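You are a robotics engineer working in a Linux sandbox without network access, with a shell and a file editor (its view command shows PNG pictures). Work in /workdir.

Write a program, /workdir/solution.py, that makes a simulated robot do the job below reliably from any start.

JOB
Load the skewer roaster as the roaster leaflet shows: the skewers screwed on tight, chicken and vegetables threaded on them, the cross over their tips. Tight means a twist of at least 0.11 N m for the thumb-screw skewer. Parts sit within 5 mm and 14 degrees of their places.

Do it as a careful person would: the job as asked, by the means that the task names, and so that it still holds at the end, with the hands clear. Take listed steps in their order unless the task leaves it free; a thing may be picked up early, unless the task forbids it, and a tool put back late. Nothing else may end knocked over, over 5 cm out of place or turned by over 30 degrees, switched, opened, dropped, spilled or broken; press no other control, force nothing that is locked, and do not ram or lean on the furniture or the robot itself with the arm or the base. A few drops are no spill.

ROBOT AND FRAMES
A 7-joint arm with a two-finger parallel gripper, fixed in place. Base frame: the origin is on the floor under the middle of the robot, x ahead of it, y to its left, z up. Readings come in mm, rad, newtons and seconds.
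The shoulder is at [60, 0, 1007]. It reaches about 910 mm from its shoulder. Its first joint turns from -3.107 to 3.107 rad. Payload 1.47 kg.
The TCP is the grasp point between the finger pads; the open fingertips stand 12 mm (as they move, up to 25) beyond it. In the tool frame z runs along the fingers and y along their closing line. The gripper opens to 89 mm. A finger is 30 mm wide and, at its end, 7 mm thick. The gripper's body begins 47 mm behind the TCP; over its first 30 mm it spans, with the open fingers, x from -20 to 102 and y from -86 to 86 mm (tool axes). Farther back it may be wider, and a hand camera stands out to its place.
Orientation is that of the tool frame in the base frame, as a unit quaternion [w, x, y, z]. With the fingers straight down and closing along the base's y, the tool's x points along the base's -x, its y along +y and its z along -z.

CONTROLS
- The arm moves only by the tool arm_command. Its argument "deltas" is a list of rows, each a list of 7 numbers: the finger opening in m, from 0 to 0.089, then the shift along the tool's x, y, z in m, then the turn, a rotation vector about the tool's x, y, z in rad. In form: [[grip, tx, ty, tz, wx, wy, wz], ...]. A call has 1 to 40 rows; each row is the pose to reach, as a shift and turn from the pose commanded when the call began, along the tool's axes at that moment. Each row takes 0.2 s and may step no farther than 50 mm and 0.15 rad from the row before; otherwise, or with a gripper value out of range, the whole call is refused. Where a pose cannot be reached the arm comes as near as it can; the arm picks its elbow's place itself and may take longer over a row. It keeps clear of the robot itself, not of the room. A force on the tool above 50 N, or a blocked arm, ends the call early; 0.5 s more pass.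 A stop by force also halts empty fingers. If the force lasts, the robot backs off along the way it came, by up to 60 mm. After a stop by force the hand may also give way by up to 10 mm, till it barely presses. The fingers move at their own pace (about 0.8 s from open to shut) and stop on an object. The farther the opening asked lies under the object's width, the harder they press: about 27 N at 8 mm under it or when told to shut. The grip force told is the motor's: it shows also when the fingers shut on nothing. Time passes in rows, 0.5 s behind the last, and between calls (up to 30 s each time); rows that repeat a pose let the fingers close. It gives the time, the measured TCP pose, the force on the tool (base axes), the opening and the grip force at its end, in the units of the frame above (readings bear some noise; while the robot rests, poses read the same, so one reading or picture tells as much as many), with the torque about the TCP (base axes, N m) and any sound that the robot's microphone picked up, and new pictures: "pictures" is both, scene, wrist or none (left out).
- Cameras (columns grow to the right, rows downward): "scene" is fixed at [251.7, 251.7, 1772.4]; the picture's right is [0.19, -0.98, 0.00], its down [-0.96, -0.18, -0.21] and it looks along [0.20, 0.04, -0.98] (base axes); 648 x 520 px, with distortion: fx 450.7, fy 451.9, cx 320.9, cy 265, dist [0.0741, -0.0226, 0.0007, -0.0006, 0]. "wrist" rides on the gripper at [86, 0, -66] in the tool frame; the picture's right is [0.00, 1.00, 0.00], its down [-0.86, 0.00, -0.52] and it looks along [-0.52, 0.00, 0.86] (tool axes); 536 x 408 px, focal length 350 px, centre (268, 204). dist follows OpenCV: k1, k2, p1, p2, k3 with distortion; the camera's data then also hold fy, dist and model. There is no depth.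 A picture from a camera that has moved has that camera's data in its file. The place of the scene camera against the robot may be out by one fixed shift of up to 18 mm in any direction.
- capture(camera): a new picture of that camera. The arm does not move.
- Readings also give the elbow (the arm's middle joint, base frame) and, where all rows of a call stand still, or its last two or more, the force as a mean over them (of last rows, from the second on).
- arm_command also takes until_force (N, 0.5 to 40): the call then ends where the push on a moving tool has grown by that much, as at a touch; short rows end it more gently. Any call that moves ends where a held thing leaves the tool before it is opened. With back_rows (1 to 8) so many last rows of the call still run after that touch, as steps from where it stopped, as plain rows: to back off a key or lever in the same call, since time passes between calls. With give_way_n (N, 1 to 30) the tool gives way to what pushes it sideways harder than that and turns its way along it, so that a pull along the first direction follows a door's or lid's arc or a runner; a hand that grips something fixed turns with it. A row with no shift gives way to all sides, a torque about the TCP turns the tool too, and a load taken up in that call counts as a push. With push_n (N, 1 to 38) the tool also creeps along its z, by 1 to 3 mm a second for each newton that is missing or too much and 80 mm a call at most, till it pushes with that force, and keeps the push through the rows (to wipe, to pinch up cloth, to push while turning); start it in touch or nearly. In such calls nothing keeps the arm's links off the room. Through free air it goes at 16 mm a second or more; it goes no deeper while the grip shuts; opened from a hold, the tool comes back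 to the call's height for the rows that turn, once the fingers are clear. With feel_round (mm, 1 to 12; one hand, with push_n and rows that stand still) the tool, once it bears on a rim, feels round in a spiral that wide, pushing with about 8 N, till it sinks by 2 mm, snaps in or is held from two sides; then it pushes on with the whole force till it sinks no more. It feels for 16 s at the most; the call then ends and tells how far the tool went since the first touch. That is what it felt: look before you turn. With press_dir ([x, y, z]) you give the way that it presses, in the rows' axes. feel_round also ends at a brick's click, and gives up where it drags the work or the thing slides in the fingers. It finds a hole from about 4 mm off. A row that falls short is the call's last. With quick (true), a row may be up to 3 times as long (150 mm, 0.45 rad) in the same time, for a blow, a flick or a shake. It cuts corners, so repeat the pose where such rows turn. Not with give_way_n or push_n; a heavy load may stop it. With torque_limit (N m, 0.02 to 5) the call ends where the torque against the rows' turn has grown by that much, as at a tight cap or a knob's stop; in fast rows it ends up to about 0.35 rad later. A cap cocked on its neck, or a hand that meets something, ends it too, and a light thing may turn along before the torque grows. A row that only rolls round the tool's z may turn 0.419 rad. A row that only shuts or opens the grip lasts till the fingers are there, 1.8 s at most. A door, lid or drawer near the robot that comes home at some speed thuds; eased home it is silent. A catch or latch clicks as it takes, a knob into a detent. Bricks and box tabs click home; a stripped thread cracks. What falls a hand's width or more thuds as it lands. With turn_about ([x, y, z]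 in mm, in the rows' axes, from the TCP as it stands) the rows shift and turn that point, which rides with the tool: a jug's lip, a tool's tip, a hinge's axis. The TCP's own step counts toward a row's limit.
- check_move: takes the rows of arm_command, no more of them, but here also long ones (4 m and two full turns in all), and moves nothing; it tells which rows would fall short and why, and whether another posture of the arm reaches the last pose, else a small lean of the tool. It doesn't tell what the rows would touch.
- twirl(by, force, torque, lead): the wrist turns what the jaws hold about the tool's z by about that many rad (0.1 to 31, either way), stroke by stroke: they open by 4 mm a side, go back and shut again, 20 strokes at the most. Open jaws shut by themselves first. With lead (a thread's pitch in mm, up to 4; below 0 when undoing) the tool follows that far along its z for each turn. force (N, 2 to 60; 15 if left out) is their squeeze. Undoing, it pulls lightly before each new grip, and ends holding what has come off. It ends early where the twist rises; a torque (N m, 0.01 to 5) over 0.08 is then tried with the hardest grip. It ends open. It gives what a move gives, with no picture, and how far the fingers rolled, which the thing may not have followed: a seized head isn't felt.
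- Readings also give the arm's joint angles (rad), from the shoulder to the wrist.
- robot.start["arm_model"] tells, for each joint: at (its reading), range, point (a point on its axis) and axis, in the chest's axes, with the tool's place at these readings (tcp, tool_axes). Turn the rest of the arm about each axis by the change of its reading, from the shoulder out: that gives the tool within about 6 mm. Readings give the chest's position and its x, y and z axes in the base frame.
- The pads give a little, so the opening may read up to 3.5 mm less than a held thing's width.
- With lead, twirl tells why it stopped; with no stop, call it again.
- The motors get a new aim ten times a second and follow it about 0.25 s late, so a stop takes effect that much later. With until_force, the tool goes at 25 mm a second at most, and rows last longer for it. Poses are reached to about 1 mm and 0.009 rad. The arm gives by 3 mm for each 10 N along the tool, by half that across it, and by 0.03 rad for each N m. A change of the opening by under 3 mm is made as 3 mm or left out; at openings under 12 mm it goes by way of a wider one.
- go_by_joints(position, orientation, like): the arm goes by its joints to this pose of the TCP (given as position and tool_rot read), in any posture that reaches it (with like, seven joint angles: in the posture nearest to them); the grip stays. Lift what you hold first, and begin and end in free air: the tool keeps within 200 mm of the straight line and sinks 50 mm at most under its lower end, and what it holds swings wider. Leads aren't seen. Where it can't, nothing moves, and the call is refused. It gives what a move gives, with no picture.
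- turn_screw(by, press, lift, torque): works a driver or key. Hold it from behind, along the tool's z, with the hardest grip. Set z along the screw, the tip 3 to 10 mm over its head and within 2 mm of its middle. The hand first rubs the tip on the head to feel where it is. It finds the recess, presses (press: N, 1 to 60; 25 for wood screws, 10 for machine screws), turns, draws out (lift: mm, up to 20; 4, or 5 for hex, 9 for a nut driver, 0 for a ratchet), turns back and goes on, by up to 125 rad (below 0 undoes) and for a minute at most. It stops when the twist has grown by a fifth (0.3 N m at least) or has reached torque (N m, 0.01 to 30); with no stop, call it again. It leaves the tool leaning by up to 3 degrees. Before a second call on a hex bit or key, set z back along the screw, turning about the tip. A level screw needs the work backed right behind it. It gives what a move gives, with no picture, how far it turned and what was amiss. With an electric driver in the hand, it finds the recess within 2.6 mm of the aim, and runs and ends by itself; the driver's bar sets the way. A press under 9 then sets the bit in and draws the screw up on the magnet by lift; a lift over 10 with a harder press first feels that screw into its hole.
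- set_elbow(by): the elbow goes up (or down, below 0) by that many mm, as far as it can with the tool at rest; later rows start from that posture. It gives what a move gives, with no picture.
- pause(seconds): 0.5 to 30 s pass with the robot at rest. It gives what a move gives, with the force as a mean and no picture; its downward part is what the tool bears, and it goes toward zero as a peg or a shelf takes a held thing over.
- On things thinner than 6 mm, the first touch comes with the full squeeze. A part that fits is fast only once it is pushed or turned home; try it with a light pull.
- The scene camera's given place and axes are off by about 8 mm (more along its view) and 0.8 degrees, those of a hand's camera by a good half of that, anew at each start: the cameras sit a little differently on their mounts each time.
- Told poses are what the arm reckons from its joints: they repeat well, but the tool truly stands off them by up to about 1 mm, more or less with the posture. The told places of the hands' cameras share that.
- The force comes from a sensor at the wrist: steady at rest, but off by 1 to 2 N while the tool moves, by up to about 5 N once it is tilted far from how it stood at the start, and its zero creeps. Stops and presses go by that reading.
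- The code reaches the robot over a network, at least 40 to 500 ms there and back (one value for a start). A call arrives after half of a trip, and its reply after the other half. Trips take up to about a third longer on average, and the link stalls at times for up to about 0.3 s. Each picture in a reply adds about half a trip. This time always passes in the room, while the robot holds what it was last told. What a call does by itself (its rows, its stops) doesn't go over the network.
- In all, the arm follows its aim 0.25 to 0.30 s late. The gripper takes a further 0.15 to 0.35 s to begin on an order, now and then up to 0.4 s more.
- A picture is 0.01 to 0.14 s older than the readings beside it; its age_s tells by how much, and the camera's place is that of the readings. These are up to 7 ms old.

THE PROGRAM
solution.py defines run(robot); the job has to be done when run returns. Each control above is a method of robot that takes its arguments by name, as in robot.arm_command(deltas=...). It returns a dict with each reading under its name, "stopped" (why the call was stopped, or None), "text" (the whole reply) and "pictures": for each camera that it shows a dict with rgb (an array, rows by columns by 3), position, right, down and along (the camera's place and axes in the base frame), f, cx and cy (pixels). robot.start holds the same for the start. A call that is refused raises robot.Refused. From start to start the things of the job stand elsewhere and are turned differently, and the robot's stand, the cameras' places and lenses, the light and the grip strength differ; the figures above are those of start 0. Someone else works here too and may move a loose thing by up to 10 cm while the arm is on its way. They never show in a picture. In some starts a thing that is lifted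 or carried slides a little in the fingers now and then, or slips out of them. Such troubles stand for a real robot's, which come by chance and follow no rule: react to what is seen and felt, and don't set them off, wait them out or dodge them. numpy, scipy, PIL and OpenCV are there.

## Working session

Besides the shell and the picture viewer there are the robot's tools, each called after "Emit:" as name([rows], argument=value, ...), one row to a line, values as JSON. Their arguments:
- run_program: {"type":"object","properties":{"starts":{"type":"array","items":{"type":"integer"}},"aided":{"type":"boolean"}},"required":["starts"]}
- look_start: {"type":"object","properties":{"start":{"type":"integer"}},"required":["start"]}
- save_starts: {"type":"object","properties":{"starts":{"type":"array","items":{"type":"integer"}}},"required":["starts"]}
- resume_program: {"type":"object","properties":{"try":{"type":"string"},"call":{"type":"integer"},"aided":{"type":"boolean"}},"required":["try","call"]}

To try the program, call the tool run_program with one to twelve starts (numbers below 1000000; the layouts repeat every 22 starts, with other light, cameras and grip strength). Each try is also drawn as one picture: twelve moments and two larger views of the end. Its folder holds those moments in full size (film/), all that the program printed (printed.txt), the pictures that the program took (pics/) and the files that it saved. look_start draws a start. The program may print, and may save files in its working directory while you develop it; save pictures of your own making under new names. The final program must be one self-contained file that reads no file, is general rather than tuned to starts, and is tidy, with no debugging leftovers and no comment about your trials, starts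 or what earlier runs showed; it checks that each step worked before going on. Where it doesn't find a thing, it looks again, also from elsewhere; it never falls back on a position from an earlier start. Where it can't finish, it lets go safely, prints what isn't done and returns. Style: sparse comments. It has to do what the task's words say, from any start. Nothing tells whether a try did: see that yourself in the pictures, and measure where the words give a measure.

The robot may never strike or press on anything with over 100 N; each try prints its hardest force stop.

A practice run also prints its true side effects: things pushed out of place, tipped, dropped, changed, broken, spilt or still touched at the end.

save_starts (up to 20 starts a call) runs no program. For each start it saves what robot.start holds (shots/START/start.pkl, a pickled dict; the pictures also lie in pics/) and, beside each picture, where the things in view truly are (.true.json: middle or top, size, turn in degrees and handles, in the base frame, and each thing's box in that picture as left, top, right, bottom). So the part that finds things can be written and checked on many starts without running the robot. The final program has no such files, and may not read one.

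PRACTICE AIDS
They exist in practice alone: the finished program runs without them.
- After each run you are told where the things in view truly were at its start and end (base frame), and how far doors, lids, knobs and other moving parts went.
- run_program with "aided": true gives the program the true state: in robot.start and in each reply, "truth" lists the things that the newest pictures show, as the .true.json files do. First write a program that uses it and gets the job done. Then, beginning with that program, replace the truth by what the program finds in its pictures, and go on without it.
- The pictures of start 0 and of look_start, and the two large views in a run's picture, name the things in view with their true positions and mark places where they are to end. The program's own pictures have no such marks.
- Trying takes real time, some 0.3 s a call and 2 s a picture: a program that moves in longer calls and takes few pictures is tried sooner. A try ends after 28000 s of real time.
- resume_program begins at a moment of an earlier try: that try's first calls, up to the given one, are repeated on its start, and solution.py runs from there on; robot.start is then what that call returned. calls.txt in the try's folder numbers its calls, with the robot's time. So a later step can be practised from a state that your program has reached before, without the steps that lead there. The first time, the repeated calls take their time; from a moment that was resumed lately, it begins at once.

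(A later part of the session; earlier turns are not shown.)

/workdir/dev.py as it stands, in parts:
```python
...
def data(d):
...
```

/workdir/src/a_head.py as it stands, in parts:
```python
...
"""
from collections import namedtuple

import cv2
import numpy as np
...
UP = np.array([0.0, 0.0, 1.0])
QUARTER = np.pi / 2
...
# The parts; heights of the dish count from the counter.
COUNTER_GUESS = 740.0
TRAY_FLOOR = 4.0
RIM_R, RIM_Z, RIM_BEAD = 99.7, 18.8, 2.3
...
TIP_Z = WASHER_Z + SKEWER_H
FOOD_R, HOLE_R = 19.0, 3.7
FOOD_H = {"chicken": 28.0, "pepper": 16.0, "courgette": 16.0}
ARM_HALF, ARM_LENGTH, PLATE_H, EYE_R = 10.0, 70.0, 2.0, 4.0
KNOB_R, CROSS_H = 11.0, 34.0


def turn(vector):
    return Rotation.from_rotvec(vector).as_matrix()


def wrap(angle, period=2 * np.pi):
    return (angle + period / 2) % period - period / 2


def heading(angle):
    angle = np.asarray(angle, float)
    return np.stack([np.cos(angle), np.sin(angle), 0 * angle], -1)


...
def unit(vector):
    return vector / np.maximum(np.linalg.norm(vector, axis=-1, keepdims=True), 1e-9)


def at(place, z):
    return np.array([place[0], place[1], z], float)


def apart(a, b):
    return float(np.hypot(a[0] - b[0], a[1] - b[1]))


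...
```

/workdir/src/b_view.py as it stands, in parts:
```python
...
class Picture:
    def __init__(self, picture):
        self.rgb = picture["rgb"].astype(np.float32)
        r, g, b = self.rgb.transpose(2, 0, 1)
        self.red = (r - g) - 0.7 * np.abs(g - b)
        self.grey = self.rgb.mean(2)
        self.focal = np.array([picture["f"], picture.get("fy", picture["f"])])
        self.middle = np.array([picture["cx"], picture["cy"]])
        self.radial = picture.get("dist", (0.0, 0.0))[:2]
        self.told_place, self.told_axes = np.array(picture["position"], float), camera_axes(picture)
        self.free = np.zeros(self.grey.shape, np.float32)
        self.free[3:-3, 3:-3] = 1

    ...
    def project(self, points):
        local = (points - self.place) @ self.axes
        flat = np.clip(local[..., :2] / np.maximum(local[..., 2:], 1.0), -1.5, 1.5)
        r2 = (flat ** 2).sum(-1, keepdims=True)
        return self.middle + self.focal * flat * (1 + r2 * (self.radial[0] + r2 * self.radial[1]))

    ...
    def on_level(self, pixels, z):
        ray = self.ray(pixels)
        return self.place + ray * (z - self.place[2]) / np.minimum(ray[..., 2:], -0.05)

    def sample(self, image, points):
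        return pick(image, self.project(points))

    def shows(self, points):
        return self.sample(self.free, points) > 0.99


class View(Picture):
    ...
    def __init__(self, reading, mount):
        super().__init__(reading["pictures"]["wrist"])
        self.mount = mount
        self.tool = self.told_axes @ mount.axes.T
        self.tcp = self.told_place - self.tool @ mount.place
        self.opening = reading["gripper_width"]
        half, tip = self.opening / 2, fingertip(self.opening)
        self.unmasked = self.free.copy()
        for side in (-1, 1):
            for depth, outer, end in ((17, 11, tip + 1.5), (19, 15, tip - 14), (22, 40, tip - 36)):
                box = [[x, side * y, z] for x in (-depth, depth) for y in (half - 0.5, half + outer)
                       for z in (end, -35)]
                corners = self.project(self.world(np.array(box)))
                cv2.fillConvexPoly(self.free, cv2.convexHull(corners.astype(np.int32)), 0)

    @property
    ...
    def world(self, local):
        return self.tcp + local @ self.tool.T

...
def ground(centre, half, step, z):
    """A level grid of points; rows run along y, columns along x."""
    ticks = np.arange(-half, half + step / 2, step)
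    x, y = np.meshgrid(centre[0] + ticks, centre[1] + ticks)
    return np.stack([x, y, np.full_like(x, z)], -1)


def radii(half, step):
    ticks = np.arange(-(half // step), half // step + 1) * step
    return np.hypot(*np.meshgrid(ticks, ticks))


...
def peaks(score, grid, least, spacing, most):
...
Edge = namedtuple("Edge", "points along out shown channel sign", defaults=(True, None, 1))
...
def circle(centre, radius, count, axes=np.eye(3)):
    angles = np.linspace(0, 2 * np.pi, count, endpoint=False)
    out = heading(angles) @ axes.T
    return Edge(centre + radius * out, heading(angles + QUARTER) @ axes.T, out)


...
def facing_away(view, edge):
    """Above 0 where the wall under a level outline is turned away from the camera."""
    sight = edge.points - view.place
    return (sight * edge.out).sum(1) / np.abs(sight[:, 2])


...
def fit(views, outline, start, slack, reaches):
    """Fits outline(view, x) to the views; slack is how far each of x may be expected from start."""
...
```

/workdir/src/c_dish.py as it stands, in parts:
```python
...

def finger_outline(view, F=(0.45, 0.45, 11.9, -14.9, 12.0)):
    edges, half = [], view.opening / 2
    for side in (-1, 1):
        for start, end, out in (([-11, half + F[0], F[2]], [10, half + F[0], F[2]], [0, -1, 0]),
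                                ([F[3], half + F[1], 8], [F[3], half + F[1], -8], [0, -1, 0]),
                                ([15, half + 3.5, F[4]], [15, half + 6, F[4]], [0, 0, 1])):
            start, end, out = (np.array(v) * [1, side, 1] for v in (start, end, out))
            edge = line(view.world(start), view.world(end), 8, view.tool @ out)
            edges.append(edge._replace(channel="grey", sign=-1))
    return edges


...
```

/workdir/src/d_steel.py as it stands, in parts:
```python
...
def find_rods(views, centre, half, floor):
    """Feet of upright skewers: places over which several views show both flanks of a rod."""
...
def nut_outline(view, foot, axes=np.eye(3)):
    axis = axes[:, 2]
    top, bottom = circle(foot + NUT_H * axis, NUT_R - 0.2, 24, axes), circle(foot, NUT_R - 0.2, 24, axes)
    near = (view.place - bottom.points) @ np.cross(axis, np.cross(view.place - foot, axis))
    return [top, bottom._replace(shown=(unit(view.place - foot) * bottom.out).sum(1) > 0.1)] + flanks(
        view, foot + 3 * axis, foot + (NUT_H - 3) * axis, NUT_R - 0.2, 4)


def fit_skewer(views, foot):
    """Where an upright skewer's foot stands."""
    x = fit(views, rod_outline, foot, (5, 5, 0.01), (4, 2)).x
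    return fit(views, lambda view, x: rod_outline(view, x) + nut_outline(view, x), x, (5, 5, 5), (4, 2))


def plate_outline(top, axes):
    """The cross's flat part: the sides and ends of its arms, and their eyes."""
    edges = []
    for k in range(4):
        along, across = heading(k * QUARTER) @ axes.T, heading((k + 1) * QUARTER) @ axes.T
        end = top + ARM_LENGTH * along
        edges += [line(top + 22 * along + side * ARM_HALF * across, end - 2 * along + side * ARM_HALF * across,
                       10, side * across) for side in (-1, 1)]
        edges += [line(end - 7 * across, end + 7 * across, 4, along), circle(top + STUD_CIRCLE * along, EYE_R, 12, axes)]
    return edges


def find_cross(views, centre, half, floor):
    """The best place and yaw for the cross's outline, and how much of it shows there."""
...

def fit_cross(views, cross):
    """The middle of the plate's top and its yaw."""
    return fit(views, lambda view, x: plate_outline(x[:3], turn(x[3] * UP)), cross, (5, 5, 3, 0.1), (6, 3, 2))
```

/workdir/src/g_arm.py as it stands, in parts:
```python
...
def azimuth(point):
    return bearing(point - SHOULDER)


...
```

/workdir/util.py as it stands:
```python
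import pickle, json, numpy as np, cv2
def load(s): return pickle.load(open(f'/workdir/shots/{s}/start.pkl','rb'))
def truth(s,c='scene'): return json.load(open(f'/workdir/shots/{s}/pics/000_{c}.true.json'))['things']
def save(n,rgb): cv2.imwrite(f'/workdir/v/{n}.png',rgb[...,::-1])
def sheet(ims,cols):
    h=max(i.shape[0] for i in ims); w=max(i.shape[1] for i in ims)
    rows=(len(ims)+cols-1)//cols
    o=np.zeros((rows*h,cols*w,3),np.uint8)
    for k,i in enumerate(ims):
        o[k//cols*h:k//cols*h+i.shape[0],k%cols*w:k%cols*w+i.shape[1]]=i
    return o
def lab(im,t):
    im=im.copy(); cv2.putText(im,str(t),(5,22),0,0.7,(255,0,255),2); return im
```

View /workdir/v/a.png

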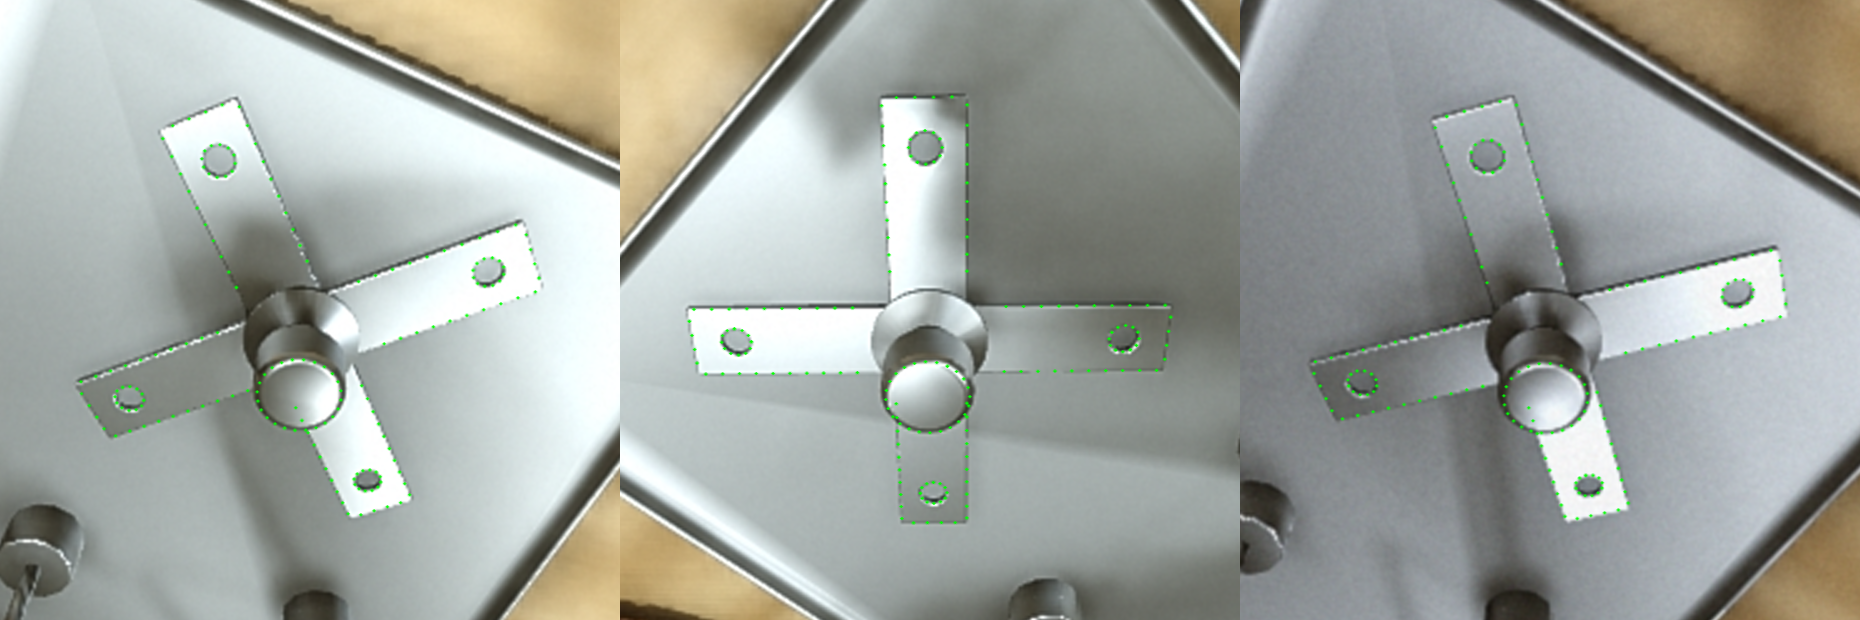

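View /workdir/v/b.png

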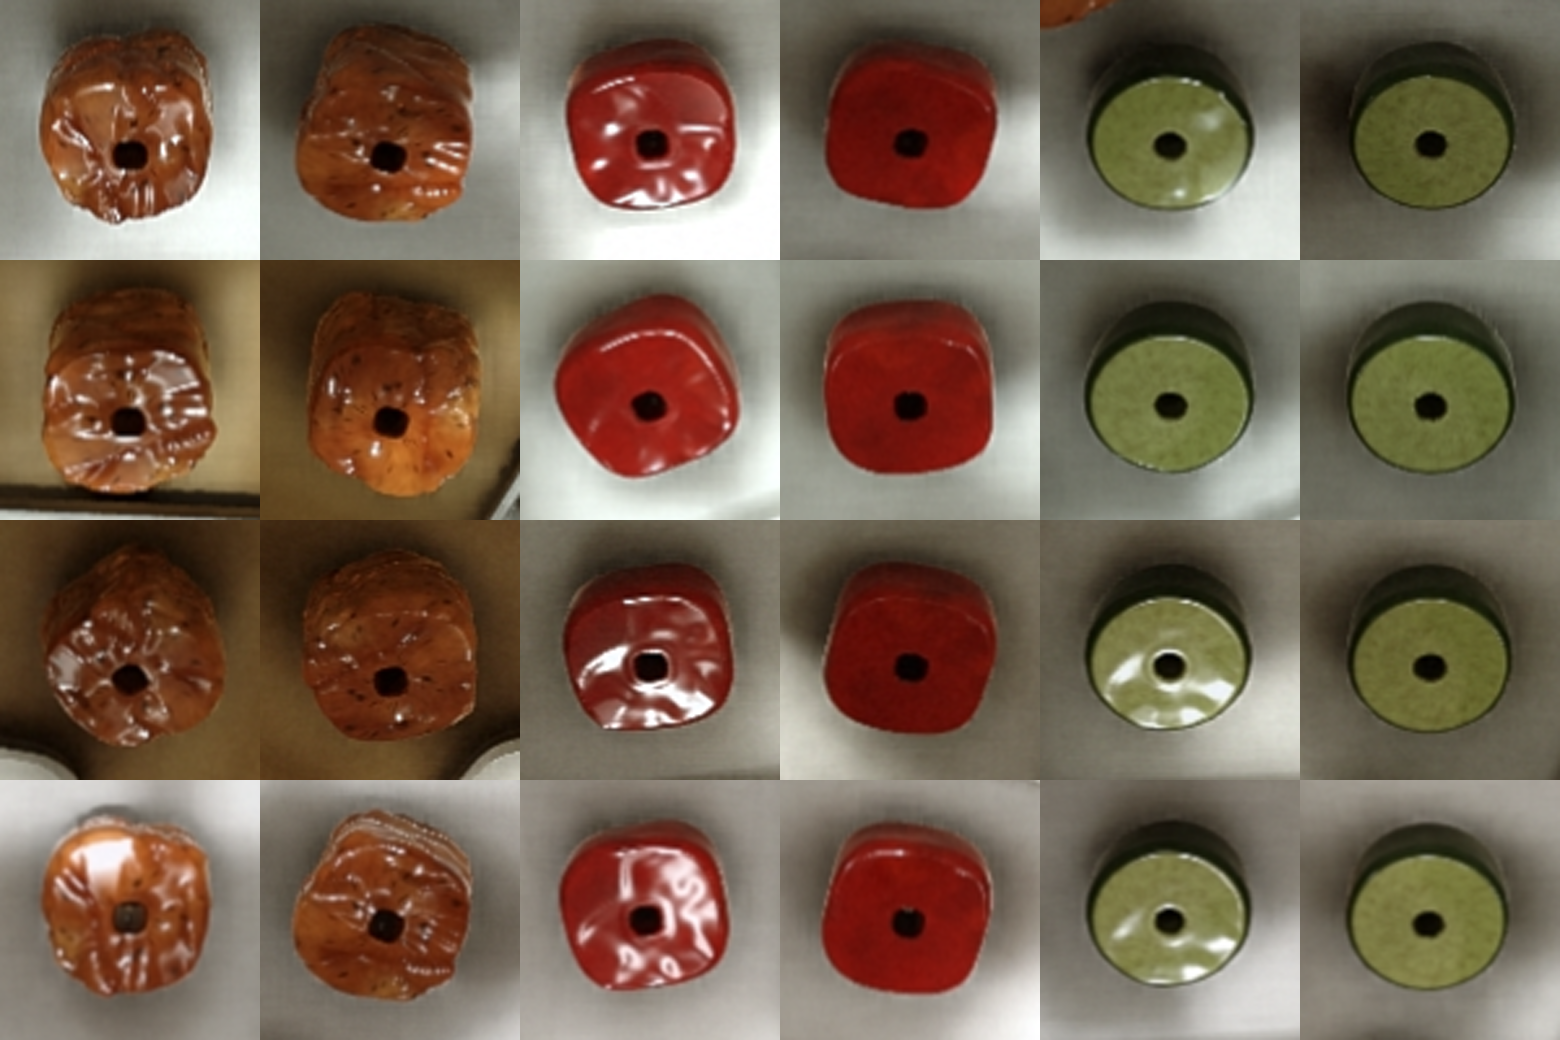

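```bash
cd /workdir; sed -i 's/^ARM_HALF, ARM_LENGTH, PLATE_H, EYE_R = .*/ARM_HALF, ARM_LENGTH, PLATE_H, EYE_R = 10.75, 69.4, 2.2, 4.4/' src/a_head.py
cat > src/e_food.py <<'E'
# ---------------------------------------------------------------- food

def food_kind(colours):
    """Tells the food by the hue of its least glaring pixels; None if they are of no food."""
    colours = colours.reshape(-1, 3)
    saturation = np.ptp(colours, axis=1) / (colours.max(1) + 5)
    r, g, b = colours[saturation >= np.quantile(saturation, 0.6)].mean(0)
    hue = (g - b) / max(r - b, 1)
    if np.quantile(saturation, 0.8) < 0.22 or b > min(r, g) + 25:
        return None
    return "pepper" if hue < 0.18 else "chicken" if hue < 0.56 else "courgette" if hue > 0.82 else None


def top_face(hole, axes=np.eye(3)):
    return np.concatenate([circle(hole, radius, 16, axes).points for radius in (7, 10, 13)])


def find_food(view, centre, half, floor):
    """The kind and the top of each piece whose hole shows in this view."""
    grid = ground(centre, half, 1.0, floor + 22)
    bright = cv2.GaussianBlur(view.sample(view.rgb.max(2), grid), (0, 0), 1.0) + 8
    ring = (np.abs(radii(9, 1.0) - 7.5) < 0.7).astype(np.uint8)
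    score = (1 - bright / cv2.erode(bright, ring)) * cv2.erode(view.shows(grid).astype(np.uint8), ring)
    found = []
    for point, _ in peaks(score, grid, 0.3, 20, 24):
        kind = food_kind(view.sample(view.rgb, top_face(point)))
        if kind:
            found.append((kind, view.on_level(view.project(point), floor + FOOD_H[kind])))
    return found


def rounded_square(centre, yaw, half, bulge, count):
    angles = np.linspace(0, 2 * np.pi, count, endpoint=False)
    out = heading(angles + yaw - 4 * bulge * np.sin(4 * angles))
    radius = half * (1 + bulge * (1 - np.cos(4 * angles)))
    return Edge(centre + radius[:, None] * heading(angles + yaw), np.cross(UP, out), out)


def hole_outline(hole, radius):
    edge = circle(hole, radius, 20)
    return [edge._replace(out=-edge.out, channel="bright")]


def fit_hole(views, hole, slack):
    """The middle of a piece's hole, at its top."""
    result = fit(views, lambda view, x: hole_outline(x[:3], x[3]), np.r_[hole, HOLE_R], (*slack, 0.5), (6, 3, 2))
    return result._replace(x=result.x[:3])


E
python - <<'E'
s=open('/workdir/src/b_view.py').read()
s=s.replace("""        self.grey = self.rgb.mean(2)
""","""        self.grey, self.bright = self.rgb.mean(2), np.minimum(self.rgb.max(2), 140)
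""")
open('/workdir/src/b_view.py','w').write(s)
E
cat > t5.py <<'E'
from dev import *
H={'chicken':[], 'pepper':[], 'courgette':[]}
for s in (7,13,18,21,25,30,34):
    T,V,m,r=data(f'014_start{s}'); d=r.x
    F=[t for t in T if any(k in t['name'] for k in H)]
    out=[]
    for v in V:
        c=v.on_level(v.middle,744); t=time.time(); G=find_food(v,c,300,d[2]+4); t=time.time()-t
        vis=[f for f in F if v.shows(circle(at(f['centre'],f['foot_top_z'][1]),10,8).points).all()]
        miss=[f['name'][:9] for f in vis if not any(k in f['name'] and apart(p,f['centre'])<8 for k,p in G)]
        false=[(k,p.round()) for k,p in G if not any(k in f['name'] and apart(p,f['centre'])<8 for f in F)]
        out.append(f"{len(vis)}"+(f"-{miss}" if miss else '')+(f"+{false}" if false else ''))
        for f in vis:
            col=v.sample(v.rgb,top_face(at(f['centre'],f['foot_top_z'][1]))); sat=np.ptp(col,axis=1)/(col.max(1)+5); R,Gg,B=col[sat>=np.quantile(sat,.6)].mean(0)
            H[[k for k in H if k in f['name']][0]].append(((Gg-B)/max(R-B,1),np.quantile(sat,.8)))
    print(s,round(t,2),' '.join(out))
    for name in ('chicken','pepper','courg'):
        q=[t for t in T if name in t['name']][0]; q=at(q['centre'],q['foot_top_z'][1])
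        f=fit_hole([v for v in V if v.tag==name],q+[1,-1,2],(5,5,5)); print('   ',name,f.x-q,round(f.support,2),end='')
    print()
for k,h in H.items(): print(k,np.quantile(h,[0,.02,.5,.98,1],axis=0).T)
E
python t5.py
```

```text
7 0.12 0 3 2 1 0 0 0 0 0 0 0 12-['red peppe'] 12 12+[('chicken', array([644., 556., 771.]))] 7 7+[('chicken', array([250., 513., 771.]))] 5 6 6 6
    chicken [0.95 2.73 2.04] 0.62    pepper [ 0.38  0.24 -1.54] 1.0    courg [ 0.27 -0.19 -1.57] 0.98
13 0.09 0 2 1 1 0 0 0 0 0 0 0 10 11 11+[('chicken', array([126., 425., 772.]))] 3 4-['spiced ch']+[('chicken', array([127., 492., 772.]))] 2 1 5 5
    chicken [-0.56  0.89 -0.25] 0.95    pepper [ 0.33  0.62 -0.61] 1.0    courg [ 0.08  0.85 -0.63] 1.0
18 0.12 1 3 2 2 0 0 0 0 0 0 0 11-['red peppe', 'courgette'] 11 11 4 4 3 5 5 6
    chicken [-0.09 -0.47 -1.13] 1.0    pepper [-0.07 -0.2  -1.26] 1.0    courg [ 0.23 -0.19 -0.8 ] 1.0
21 0.09 0 2 2 3 0 0 0 0 0 0 0 12-['red peppe'] 12 12 3 4+[('chicken', array([649., 266., 772.]))] 4 3+[('chicken', array([529., 240., 772.]))] 6+[('chicken', array([459., 200., 772.]))] 5
    chicken [-0.14 -0.09 -0.92] 1.0    pepper [ 0.17 -0.23 -0.39] 1.0    courg [-0.16 -0.07 -0.49] 1.0
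25 0.09 0+[('chicken', array([629., 132., 772.])), ('chicken', array([645., 390., 772.])), ('chicken', array([515., 113., 772.]))] 3 1 3+[('chicken', array([359., 315., 772.]))] 0 0+[('chicken', array([427., -38., 772.]))] 0+[('chicken', array([ 338., -116.,  772.])), ('chicken', array([ 405., -136.,  772.])), ('chicken', array([371., -18., 772.]))] 0 0+[('chicken', array([427.,  -8., 772.]))] 0 0 12-['red peppe', 'red peppe'] 11 11+[('chicken', array([ 39., 377., 772.])), ('chicken', array([ 56., 342., 772.]))] 6 7 5 4 6 5-['red peppe']
    chicken [-0.15 -0.09 -1.05] 1.0    pepper [ 0.27  0.12 -1.04] 1.0    courg [-0.67  0.31 -1.06] 1.0
30 0.1 0 3 2 2 0+[('chicken', array([844., 349., 771.])), ('chicken', array([814., 376., 771.])), ('chicken', array([785., 351., 771.]))] 0+[('chicken', array([528.,  44., 771.])), ('chicken', array([793., 386., 771.])), ('chicken', array([779., 354., 771.]))] 0+[('chicken', array([463., -47., 771.])), ('chicken', array([783., 359., 771.]))] 0+[('chicken', array([399., 143., 771.]))] 0 0 0 11-['red peppe'] 11 12-['spiced ch'] 5 5 6 7 6 5
    chicken [-0.67  0.5  -1.68] 1.0    pepper [-0.63 -0.62 -2.35] 0.95    courg [-0.34  0.23 -1.47] 1.0
34 0.1 0 3 2 1+[('chicken', array([466., 348., 771.]))] 0 0 0 0 0 0 0 10 11 10 5 4+[('chicken', array([318., 458., 771.]))] 1 2 6 5
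    chicken [ 0.06  0.32 -2.22] 0.98    pepper [-0.5   0.8  -3.02] 1.0    courg [ 0.04  0.84 -1.88] 1.0
chicken [[0.3  0.31 0.42 0.5  0.51]
 [0.5  0.59 0.74 0.82 0.84]]
pepper [[-0.02  0.05  0.07  0.1   0.13]
 [ 0.18  0.28  0.87  0.9   0.91]]
courgette [[0.92 0.93 1.08 1.26 1.26]
 [0.21 0.23 0.35 0.52 0.53]]
```

```bash
cd /workdir; cat > t6.py <<'E'
from dev import *
def hole_yaw(views,hole):
    ang=np.linspace(0,2*np.pi,48,endpoint=False); rr=np.arange(1,6.6,.25)
    P=hole+rr[:,None,None]*heading(ang); tot=0
    for v in views:
        if not v.shows(P).all(): continue
        b=v.sample(v.rgb.max(2),P); lo=b[:4].mean(); hi=np.quantile(b[-4:],.2)
        dark=np.clip((hi-b)/(hi-lo),0,1); dark=np.clip(dark*2-.6,0,1); rad=dark.sum(0)*.25+1
        tot+=-(rad*np.exp(4j*ang)).mean()*2
    return np.angle(tot)/4,abs(tot)/len(views)
def body_yaw(views,hole,h):
    best=[]
    ang=np.linspace(0,2*np.pi,48,endpoint=False)
    for yaw in np.radians(np.arange(0,90,3)):
        sc=0
        for v in views:
            for z,sg in ((-1,1),(-h+3,-1)):
                e=rounded_square(hole+z*UP,yaw,HALF,BULGE,48); sh=(sg*facing_away(v,e)>-.05)&v.shows(e.points)
                f=lambda d:(lambda c:c/(c.sum(-1,keepdims=True)+30))(v.sample(v.rgb,e.points+d*e.out))
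                sc+=np.minimum(np.linalg.norm(f(1.5)-f(-1.5),axis=1),.12)[sh].sum()
        best.append(sc)
    return np.angle((np.array(best)*np.exp(4j*np.radians(np.arange(0,90,3)))).sum())/4
HALF,BULGE=18.6,.055
E1={'chicken':[], 'pepper':[]}
for s in (7,13,18,21,25,30,34):
    T,V,m,r=data(f'014_start{s}')
    for tag in ('chicken','pepper','courg'):
        W=[v for v in V if v.tag==tag]
        for t in T:
            for k in E1:
                if k in t['name']:
                    q=at(t['centre'],t['foot_top_z'][1]-1)
                    if all(v.shows(circle(q,22,8).points).all() and np.linalg.norm(v.place-q)<270 for v in W):
                        f=fit_hole(W,q,(5,5,5)); y,a=hole_yaw(W,f.x); y2=body_yaw(W,f.x,FOOD_H[k])
                        E1[k].append((np.degrees(wrap(y-np.radians(t['yaw']),QUARTER)),a,np.degrees(wrap(y2-np.radians(t['yaw']),QUARTER))))
for k,e in E1.items(): print(k,np.array(e).T.round(1),sep='\n')
E
python t6.py
```

```text
chicken
[[ -0.8   1.1   1.4  -1.    1.1  -4.6  -0.8  -0.1  -4.9   0.    2.3   0.3  -2.4  -1.3  -3.4 -24.7   0.5   0.1   0.   -2.8   1.9  -1.6   0.1  -2.6   2.5  -4.3   1.8  -0.7]
 [  0.2   0.2   0.2   0.1   0.1   0.1   0.1   0.2   0.2   0.2   0.2   0.1   0.1   0.2   0.1   0.    0.2   0.2   0.2   0.1   0.2   0.2   0.2   0.1   0.1   0.1   0.2   0.1]
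 [  8.    6.7   8.2   1.8  -4.    0.1  -1.8   2.8   0.9  -0.4  19.9  -9.1   5.6   3.2  -1.2   8.3  12.4  14.    8.3   2.3  15.4   6.7   3.8  15.3   0.2  10.8  18.1   3. ]]
pepper
[[ 2.9 -0.9  4.2 -4.7  0.9 -0.3 -1.7 -1.2  1.2 -1.3 -0.3  5.5  0.   4.1 -2.3  2.1  3.4  2.6  0.4 18.4]
 [ 0.1  0.1  0.1  0.1  0.1  0.1  0.1  0.1  0.1  0.1  0.1  0.1  0.2  0.1  0.2  0.1  0.1  0.1  0.1  0. ]
 [ 1.6  1.4 -0.2 -0.3 -7.8  0.2 -1.2 -0.3 -0.8  0.4 -0.9 -0.4  0.2  0.2  4.9  0.3  1.9  0.9 -0.5 -1.2]]
```

```bash
cd /workdir; python - <<'E'
from dev import *
from util import load
ims=[]
for s in (2,14):
    p=Picture(load(s)['pictures']['scene']); ims.append(p.rgb.astype(np.uint8)[:220,230:540])
save('a',cv2.resize(sheet(ims,2),None,fx=2,fy=2,interpolation=cv2.INTER_CUBIC))
ims=[]
for s in (7,13,18,21,25,30,34,2):
    T,V,m,r=data(f'014_start{s}'); g=ground(r.x,480,2.5,r.x[2]); W=[v for v in V if v.tag in('base','tools','food')]
    S=np.stack([np.where(v.shows(g)[...,None],v.sample(v.rgb,g),np.nan) for v in W]); ims.append(lab(np.nan_to_num(np.nanmedian(S,0)).astype(np.uint8)[::-1],s))
save('b',sheet(ims,4))
E
```

```text
<stdin>:10: RuntimeWarning: All-NaN slice encountered
```

View /workdir/v/a.png

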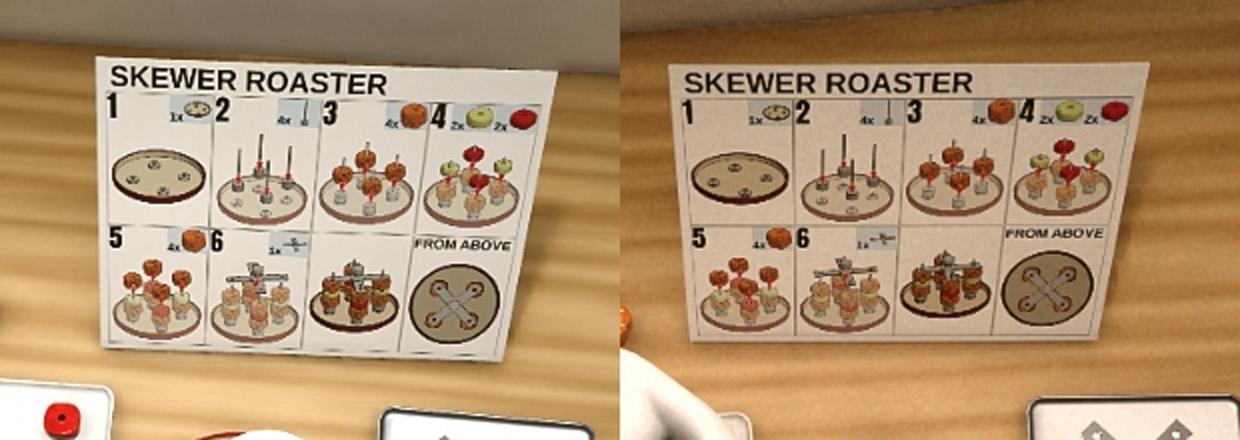

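View /workdir/v/b.png

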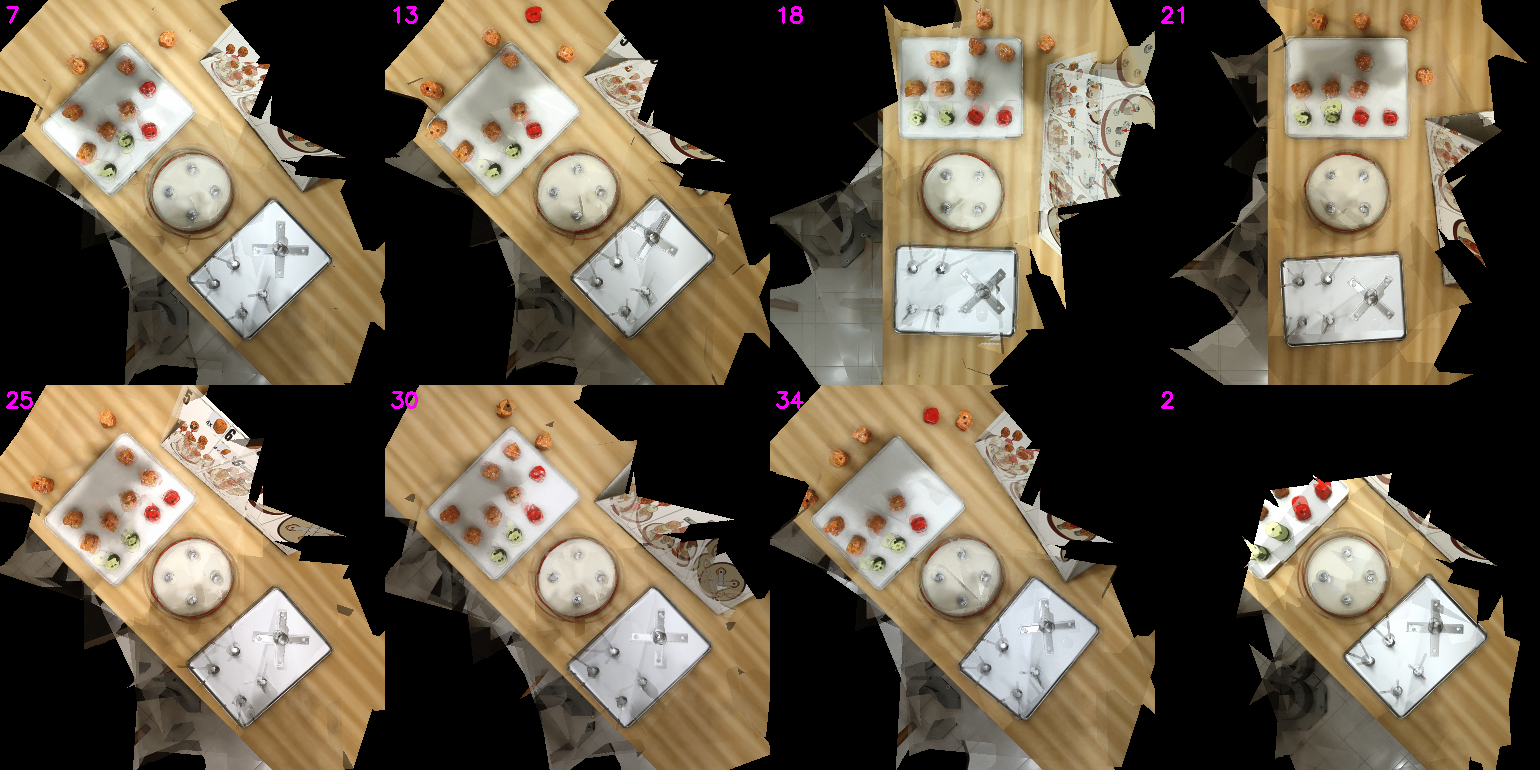

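```bash
cd /workdir; python - <<'E'
from dev import *
from util import load
for s,pts in ((14,[(49,65),(529,62),(69,341),(477,340)]),(2,[(96,56),(558,71),(101,347),(502,361)])):
    p=Picture(load(s)['pictures']['scene']); uv=np.array(pts)/2+[230,0]
    def model(x):
        c=at(x,740); a=heading(x[2]); b=heading(x[2]+QUARTER); up=x[4]*a+x[5]*UP
        return np.array([c+b*x[3]+up,c-b*x[3]+up,c+b*x[3],c-b*x[3]])
    r=least_squares(lambda x:(p.project(model(x))-uv).ravel(),[700,300,.7,200,150,200]); print(r.x,np.abs(r.fun).max())
E
grep -h -i "roll" runs/*/printed.txt | head -3 | cut -c1-600
```

```text
[ 661.25 -196.27   -0.08  210.97  153.56  255.45] 0.10899082189251885
[805.05 345.46   0.81 211.93 151.59 264.05] 0.19929486134600438
time: 65.3 | position: [601.2, 301.5, 853.8] | force: [0.1, 0.1, 0.0] | mean force: [0.05, 0.0, 0.09] | torque: [-0.02, 0.01, 0.0] | gripper_width: 12.7 | grip_force: 0.1 | fingers rolled: 12.008 | strokes: 5
time: 130.5 | position: [601.3, 301.6, 850.2] | force: [0.2, 0.1, -0.2] | mean force: [0.09, 0.1, 0.0] | torque: [-0.01, 0.04, 0.0] | gripper_width: 12.7 | grip_force: 0.1 | fingers rolled: 17.628 | strokes: 7
time: 159.3 | position: [601.8, 301.3, 849.9] | force: [0.2, 0.1, 0.0] | mean force: [0.36, 0.22, -0.02] | torque: [-0.01, 0.03, 0.0] | gripper_width: 12.7 | grip_force: 0.1 | fingers rolled: 3.002 | strokes: 3
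```

```bash
cd /workdir; python - <<'E'
s=open('src/a_head.py').read()
s=s.replace('''KNOB_R, CROSS_H = 11.0, 34.0
''','''KNOB_R, CROSS_H = 11.0, 34.0
LEAFLET_HALF, LEAFLET_TOP, LEAFLET_DEPTH = 211.0, 260.0, 152.0
''').replace("COUNTER_GUESS = 740.0\nTRAY_FLOOR = 4.0","COUNTER_GUESS = 740.0\nTRAY_FLOOR, DISH_FLOOR = 4.0, 7.0").replace("from collections import namedtuple\n","from collections import namedtuple\nfrom itertools import permutations\n")
s=s.replace('''def turn(vector)''','''Thing = namedtuple("Thing", "kind foot yaw")


def turn(vector)''').replace("152.0\n\n\nThing","152.0\n\nThing")
open('src/a_head.py','w').write(s)

s=open('src/b_view.py').read()
s=s.replace('''                corners = self.project(self.world(np.array(box)))
                cv2.fillConvexPoly(self.free, cv2.convexHull(corners.astype(np.int32)), 0)
''','''                self.hide(self.world(np.array(box)))

    def hide(self, corners):
        cv2.fillConvexPoly(self.free, cv2.convexHull(self.project(corners).astype(np.int32)), 0)
''')
open('src/b_view.py','w').write(s)

s=open('src/c_dish.py').read()
s=s.replace('''def finger_outline(view, F=(0.45, 0.45, 11.9, -14.9, 12.0)):
    edges, half = [], view.opening / 2
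    for side in (-1, 1):
        for start, end, out in (([-11, half + F[0], F[2]], [10, half + F[0], F[2]], [0, -1, 0]),
                                ([F[3], half + F[1], 8], [F[3], half + F[1], -8], [0, -1, 0]),
                                ([15, half + 3.5, F[4]], [15, half + 6, F[4]], [0, 0, 1])):
''','''def finger_outline(view):
    edges, pad = [], view.opening / 2 + 0.45
    for side in (-1, 1):
        for start, end, out in (([-11, pad, 11.9], [10, pad, 11.9], [0, -1, 0]),
                                ([-14.9, pad, 8], [-14.9, pad, -8], [0, -1, 0]),
                                ([15, pad + 3, 12], [15, pad + 5.5, 12], [0, 0, 1])):
''')
s=s.rstrip()+'''


def find_leaflet(views, centre, back):
    """The middle of the leaflet's foot, where wood turns to paper, the way it leans, and how clear it is."""
    depths, sides = np.meshgrid(np.arange(-120, 200, 4.0), np.arange(-480, 480, 4.0))
    kernel = np.tile(np.r_[np.ones(6), 0, -np.ones(6)], (int(LEAFLET_HALF / 2), 1)).astype(np.float32)
    found = []
    for yaw in back + np.radians(np.arange(-45, 46, 3)):
        grid = centre + depths[..., None] * heading(yaw) + sides[..., None] * heading(yaw + QUARTER)
        total, weight = np.zeros((2,) + depths.shape, np.float32)
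        for view in views:
            colours, shown = view.sample(view.rgb, grid), view.shows(grid)
            total += shown * (np.clip(np.ptp(colours, axis=2) / (colours.max(2) + 5), 0.15, 0.45) - 0.3)
            weight += shown
        score = cv2.filter2D(total / np.maximum(weight, 1), -1, kernel / np.abs(kernel).sum() / 0.15)
        found += [(foot, yaw, value) for foot, value in peaks(score, grid, -1, 1, 1)]
    return max(found, key=lambda each: each[2])


'''
open('src/c_dish.py','w').write(s)

s=open('src/e_food.py').read()
a=s.index('def rounded_square'); b=s.index('def hole_outline')
s=s[:a]+s[b:]
s=s.rstrip()+'''


def hole_yaw(views, hole):
    """The yaw of a piece's flats, from the corners of its square hole."""
    angles = np.linspace(0, 2 * np.pi, 48, endpoint=False)
    points = hole + np.arange(1, 6.6, 0.25)[:, None, None] * heading(angles)
    corners = 0j
    for view in views:
        if view.shows(points).all():
            light = view.sample(view.rgb.max(2), points)
            inside, outside = light[:4].mean(), np.quantile(light[-4:], 0.2)
            dark = np.clip(2 * (outside - light) / max(outside - inside, 5) - 0.6, 0, 1)
            corners += (dark.sum(0) * np.exp(4j * angles)).mean()
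    return np.angle(-corners) / 4


def meeting_point(views, points):
    """Where the views' lines of sight to these points come nearest to each other."""
    sights = [unit(point - view.place) for view, point in zip(views, points)]
    normals = [np.eye(3) - np.outer(sight, sight) for sight in sights]
    return np.linalg.solve(sum(normals) + 1e-4 * np.eye(3),
                           sum(n @ point for n, point in zip(normals, points)) + 1e-4 * np.mean(points, 0))


def locate_food(views, centre, half, counter):
    """The pieces whose holes show in two views or more."""
    groups = []
    for view in views:
        for kind, top in find_food(view, centre, half, counter + TRAY_FLOOR):
            group = next((group for group in groups if apart(group[0][2], top) < 11), None)
            if group is None:
                groups.append([(view, kind, top)])
            else:
                group.append((view, kind, top))
    things = []
    for group in groups:
        if len(group) > 1:
            showing, kinds, tops = zip(*group)
            kind = max(kinds, key=kinds.count)
            hole = fit_hole(showing, meeting_point(showing, tops), (5, 5, 5))
            foot = hole.x - (FOOD_H[kind] - HOLE_SUNK) * UP
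            if hole.support > 0.6 and -4 < foot[2] - counter < DISH_FLOOR + 6:
                things.append(Thing(kind, foot, hole_yaw(showing, hole.x)))
    return things


'''
open('src/e_food.py','w').write(s)
s=open('src/a_head.py').read()
s=s.replace("FOOD_R, HOLE_R = 19.0, 3.7","FOOD_R, HOLE_R, HOLE_SUNK = 19.0, 3.7, 0.8")
open('src/a_head.py','w').write(s)

s=open('src/d_steel.py').read()
s=s.replace('''    near = (view.place - bottom.points) @ np.cross(axis, np.cross(view.place - foot, axis))
''','')
s=s.replace('''def plate_outline''','''def locate_skewers(views, centre, half, counter):
    fits = [fit_skewer(views, foot) for foot, _ in find_rods(views, centre, half, counter + TRAY_FLOOR)]
    return [Thing("skewer", each.x, 0.0) for each in fits if each.support > 0.72 and each.seen > 80]


def plate_outline''')
a=s.index('def fit_cross')
s=s[:a]+'''def fit_cross(views, cross):
    """The middle of the plate's top and its yaw."""
    return fit(views, lambda view, x: plate_outline(x[:3], turn(x[3] * UP)), cross, (5, 5, 3, 0.1), (6, 3, 2))


def locate_cross(views, centre, half, counter):
    cross = fit_cross(views, find_cross(views, centre, half, counter + TRAY_FLOOR)[0])
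    found = cross.support > 0.62 and cross.seen > 130
    return [Thing("cross", cross.x[:3] - PLATE_H * UP, cross.x[3])] if found else []


'''
open('src/d_steel.py','w').write(s)
E
cat > t7.py <<'E'
from dev import *
for s in (7,13,18,21,25,30,34):
    T,V,m,r=data(f'014_start{s}'); d=r.x
    W=[v for v in V if v.tag in('base','tools','food')]
    F=[t for t in T if 'chunk' in t['name'] or 'round' in t['name']]
    out=[]
    for tag,side in (('food',1),('tools',-1),('base',0)):
        Q=[v for v in V if v.tag==tag]; c=d[:3]+side*290*heading(azimuth(d[:3])+QUARTER); t=time.time()
        G=locate_food(Q,c,280,d[2]); S=locate_skewers(Q,c,280,d[2]); C=locate_cross(Q,c,240,d[2]); cf=fit_cross(Q,find_cross(Q,c,240,744)[0])
        e=np.array([g.foot-at(f['centre'],f['foot_top_z'][0]) for g in G for f in [min([f for f in F if g.kind in f['name']],key=lambda f:apart(f['centre'],g.foot))]]+[np.zeros(3)])
        out.append(f"{tag}: food {len(G)} err {np.abs(e).max(0)} sk {len(S)} cr {len(C)} {cf.support:.2f} t {time.time()-t:.1f}")
    back=np.pi/4 if d[1]>0 else 0; t=time.time()
    f,y,sc=find_leaflet(W,d[:3]+200*heading(azimuth(d[:3])),azimuth(d[:3])); print(s,' | '.join(out),'\n   leaflet',(f-d[:3])@turn(back*UP),np.degrees(y-back).round(),round(sc,2),round(time.time()-t,1))
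E
python t7.py
```

```text
7 food: food 12 err [1.1  0.64 0.88] sk 0 cr 0 0.48 t 4.9 | tools: food 0 err [0. 0. 0.] sk 4 cr 1 0.82 t 4.3 | base: food 3 err [0.65 0.39 0.85] sk 0 cr 1 0.73 t 4.3 
   leaflet [219.4   16.28   0.  ] -8.0 0.73 1.3
13 food: food 11 err [0.51 1.38 1.32] sk 0 cr 0 0.44 t 5.0 | tools: food 0 err [0. 0. 0.] sk 4 cr 1 0.88 t 4.2 | base: food 2 err [1.5  0.61 0.99] sk 0 cr 1 0.91 t 4.7 
   leaflet [213.04 -14.14   0.  ] -1.0 0.66 1.4
18 food: food 12 err [0.43 0.62 0.92] sk 0 cr 0 0.45 t 5.2 | tools: food 0 err [0. 0. 0.] sk 4 cr 1 0.80 t 4.2 | base: food 4 err [0.23 0.42 0.52] sk 2 cr 0 0.51 t 4.4 
   leaflet [199.09 104.37   0.  ] -3.0 0.65 1.3
21 food: food 12 err [0.55 0.87 1.47] sk 0 cr 0 0.42 t 5.2 | tools: food 0 err [0. 0. 0.] sk 4 cr 1 0.93 t 4.1 | base: food 3 err [0.29 0.55 0.95] sk 0 cr 1 0.69 t 4.1 
   leaflet [219.5 -24.5   0. ] 8.0 0.72 1.2
25 food: food 12 err [0.68 0.57 1.61] sk 0 cr 0 0.35 t 5.3 | tools: food 0 err [0. 0. 0.] sk 4 cr 1 0.90 t 4.5 | base: food 3 err [0.43 0.34 0.79] sk 0 cr 1 0.74 t 4.7 
   leaflet [191.06  74.43   0.  ] 5.0 0.69 1.3
30 food: food 11 err [0.69 0.48 1.23] sk 0 cr 0 0.40 t 5.0 | tools: food 0 err [0. 0. 0.] sk 4 cr 1 0.95 t 4.7 | base: food 3 err [0.52 0.2  0.57] sk 0 cr 1 0.71 t 4.9 
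   leaflet [ 173.34 -111.48    0.  ] 3.0 0.75 1.3
34 food: food 11 err [1.57 2.16 1.7 ] sk 0 cr 0 0.48 t 4.7 | tools: food 0 err [0. 0. 0.] sk 4 cr 1 0.83 t 4.6 | base: food 3 err [1.72 1.01 1.04] sk 0 cr 1 0.77 t 4.8 
   leaflet [218.07  11.74   0.  ] -11.0 0.8 1.4
```

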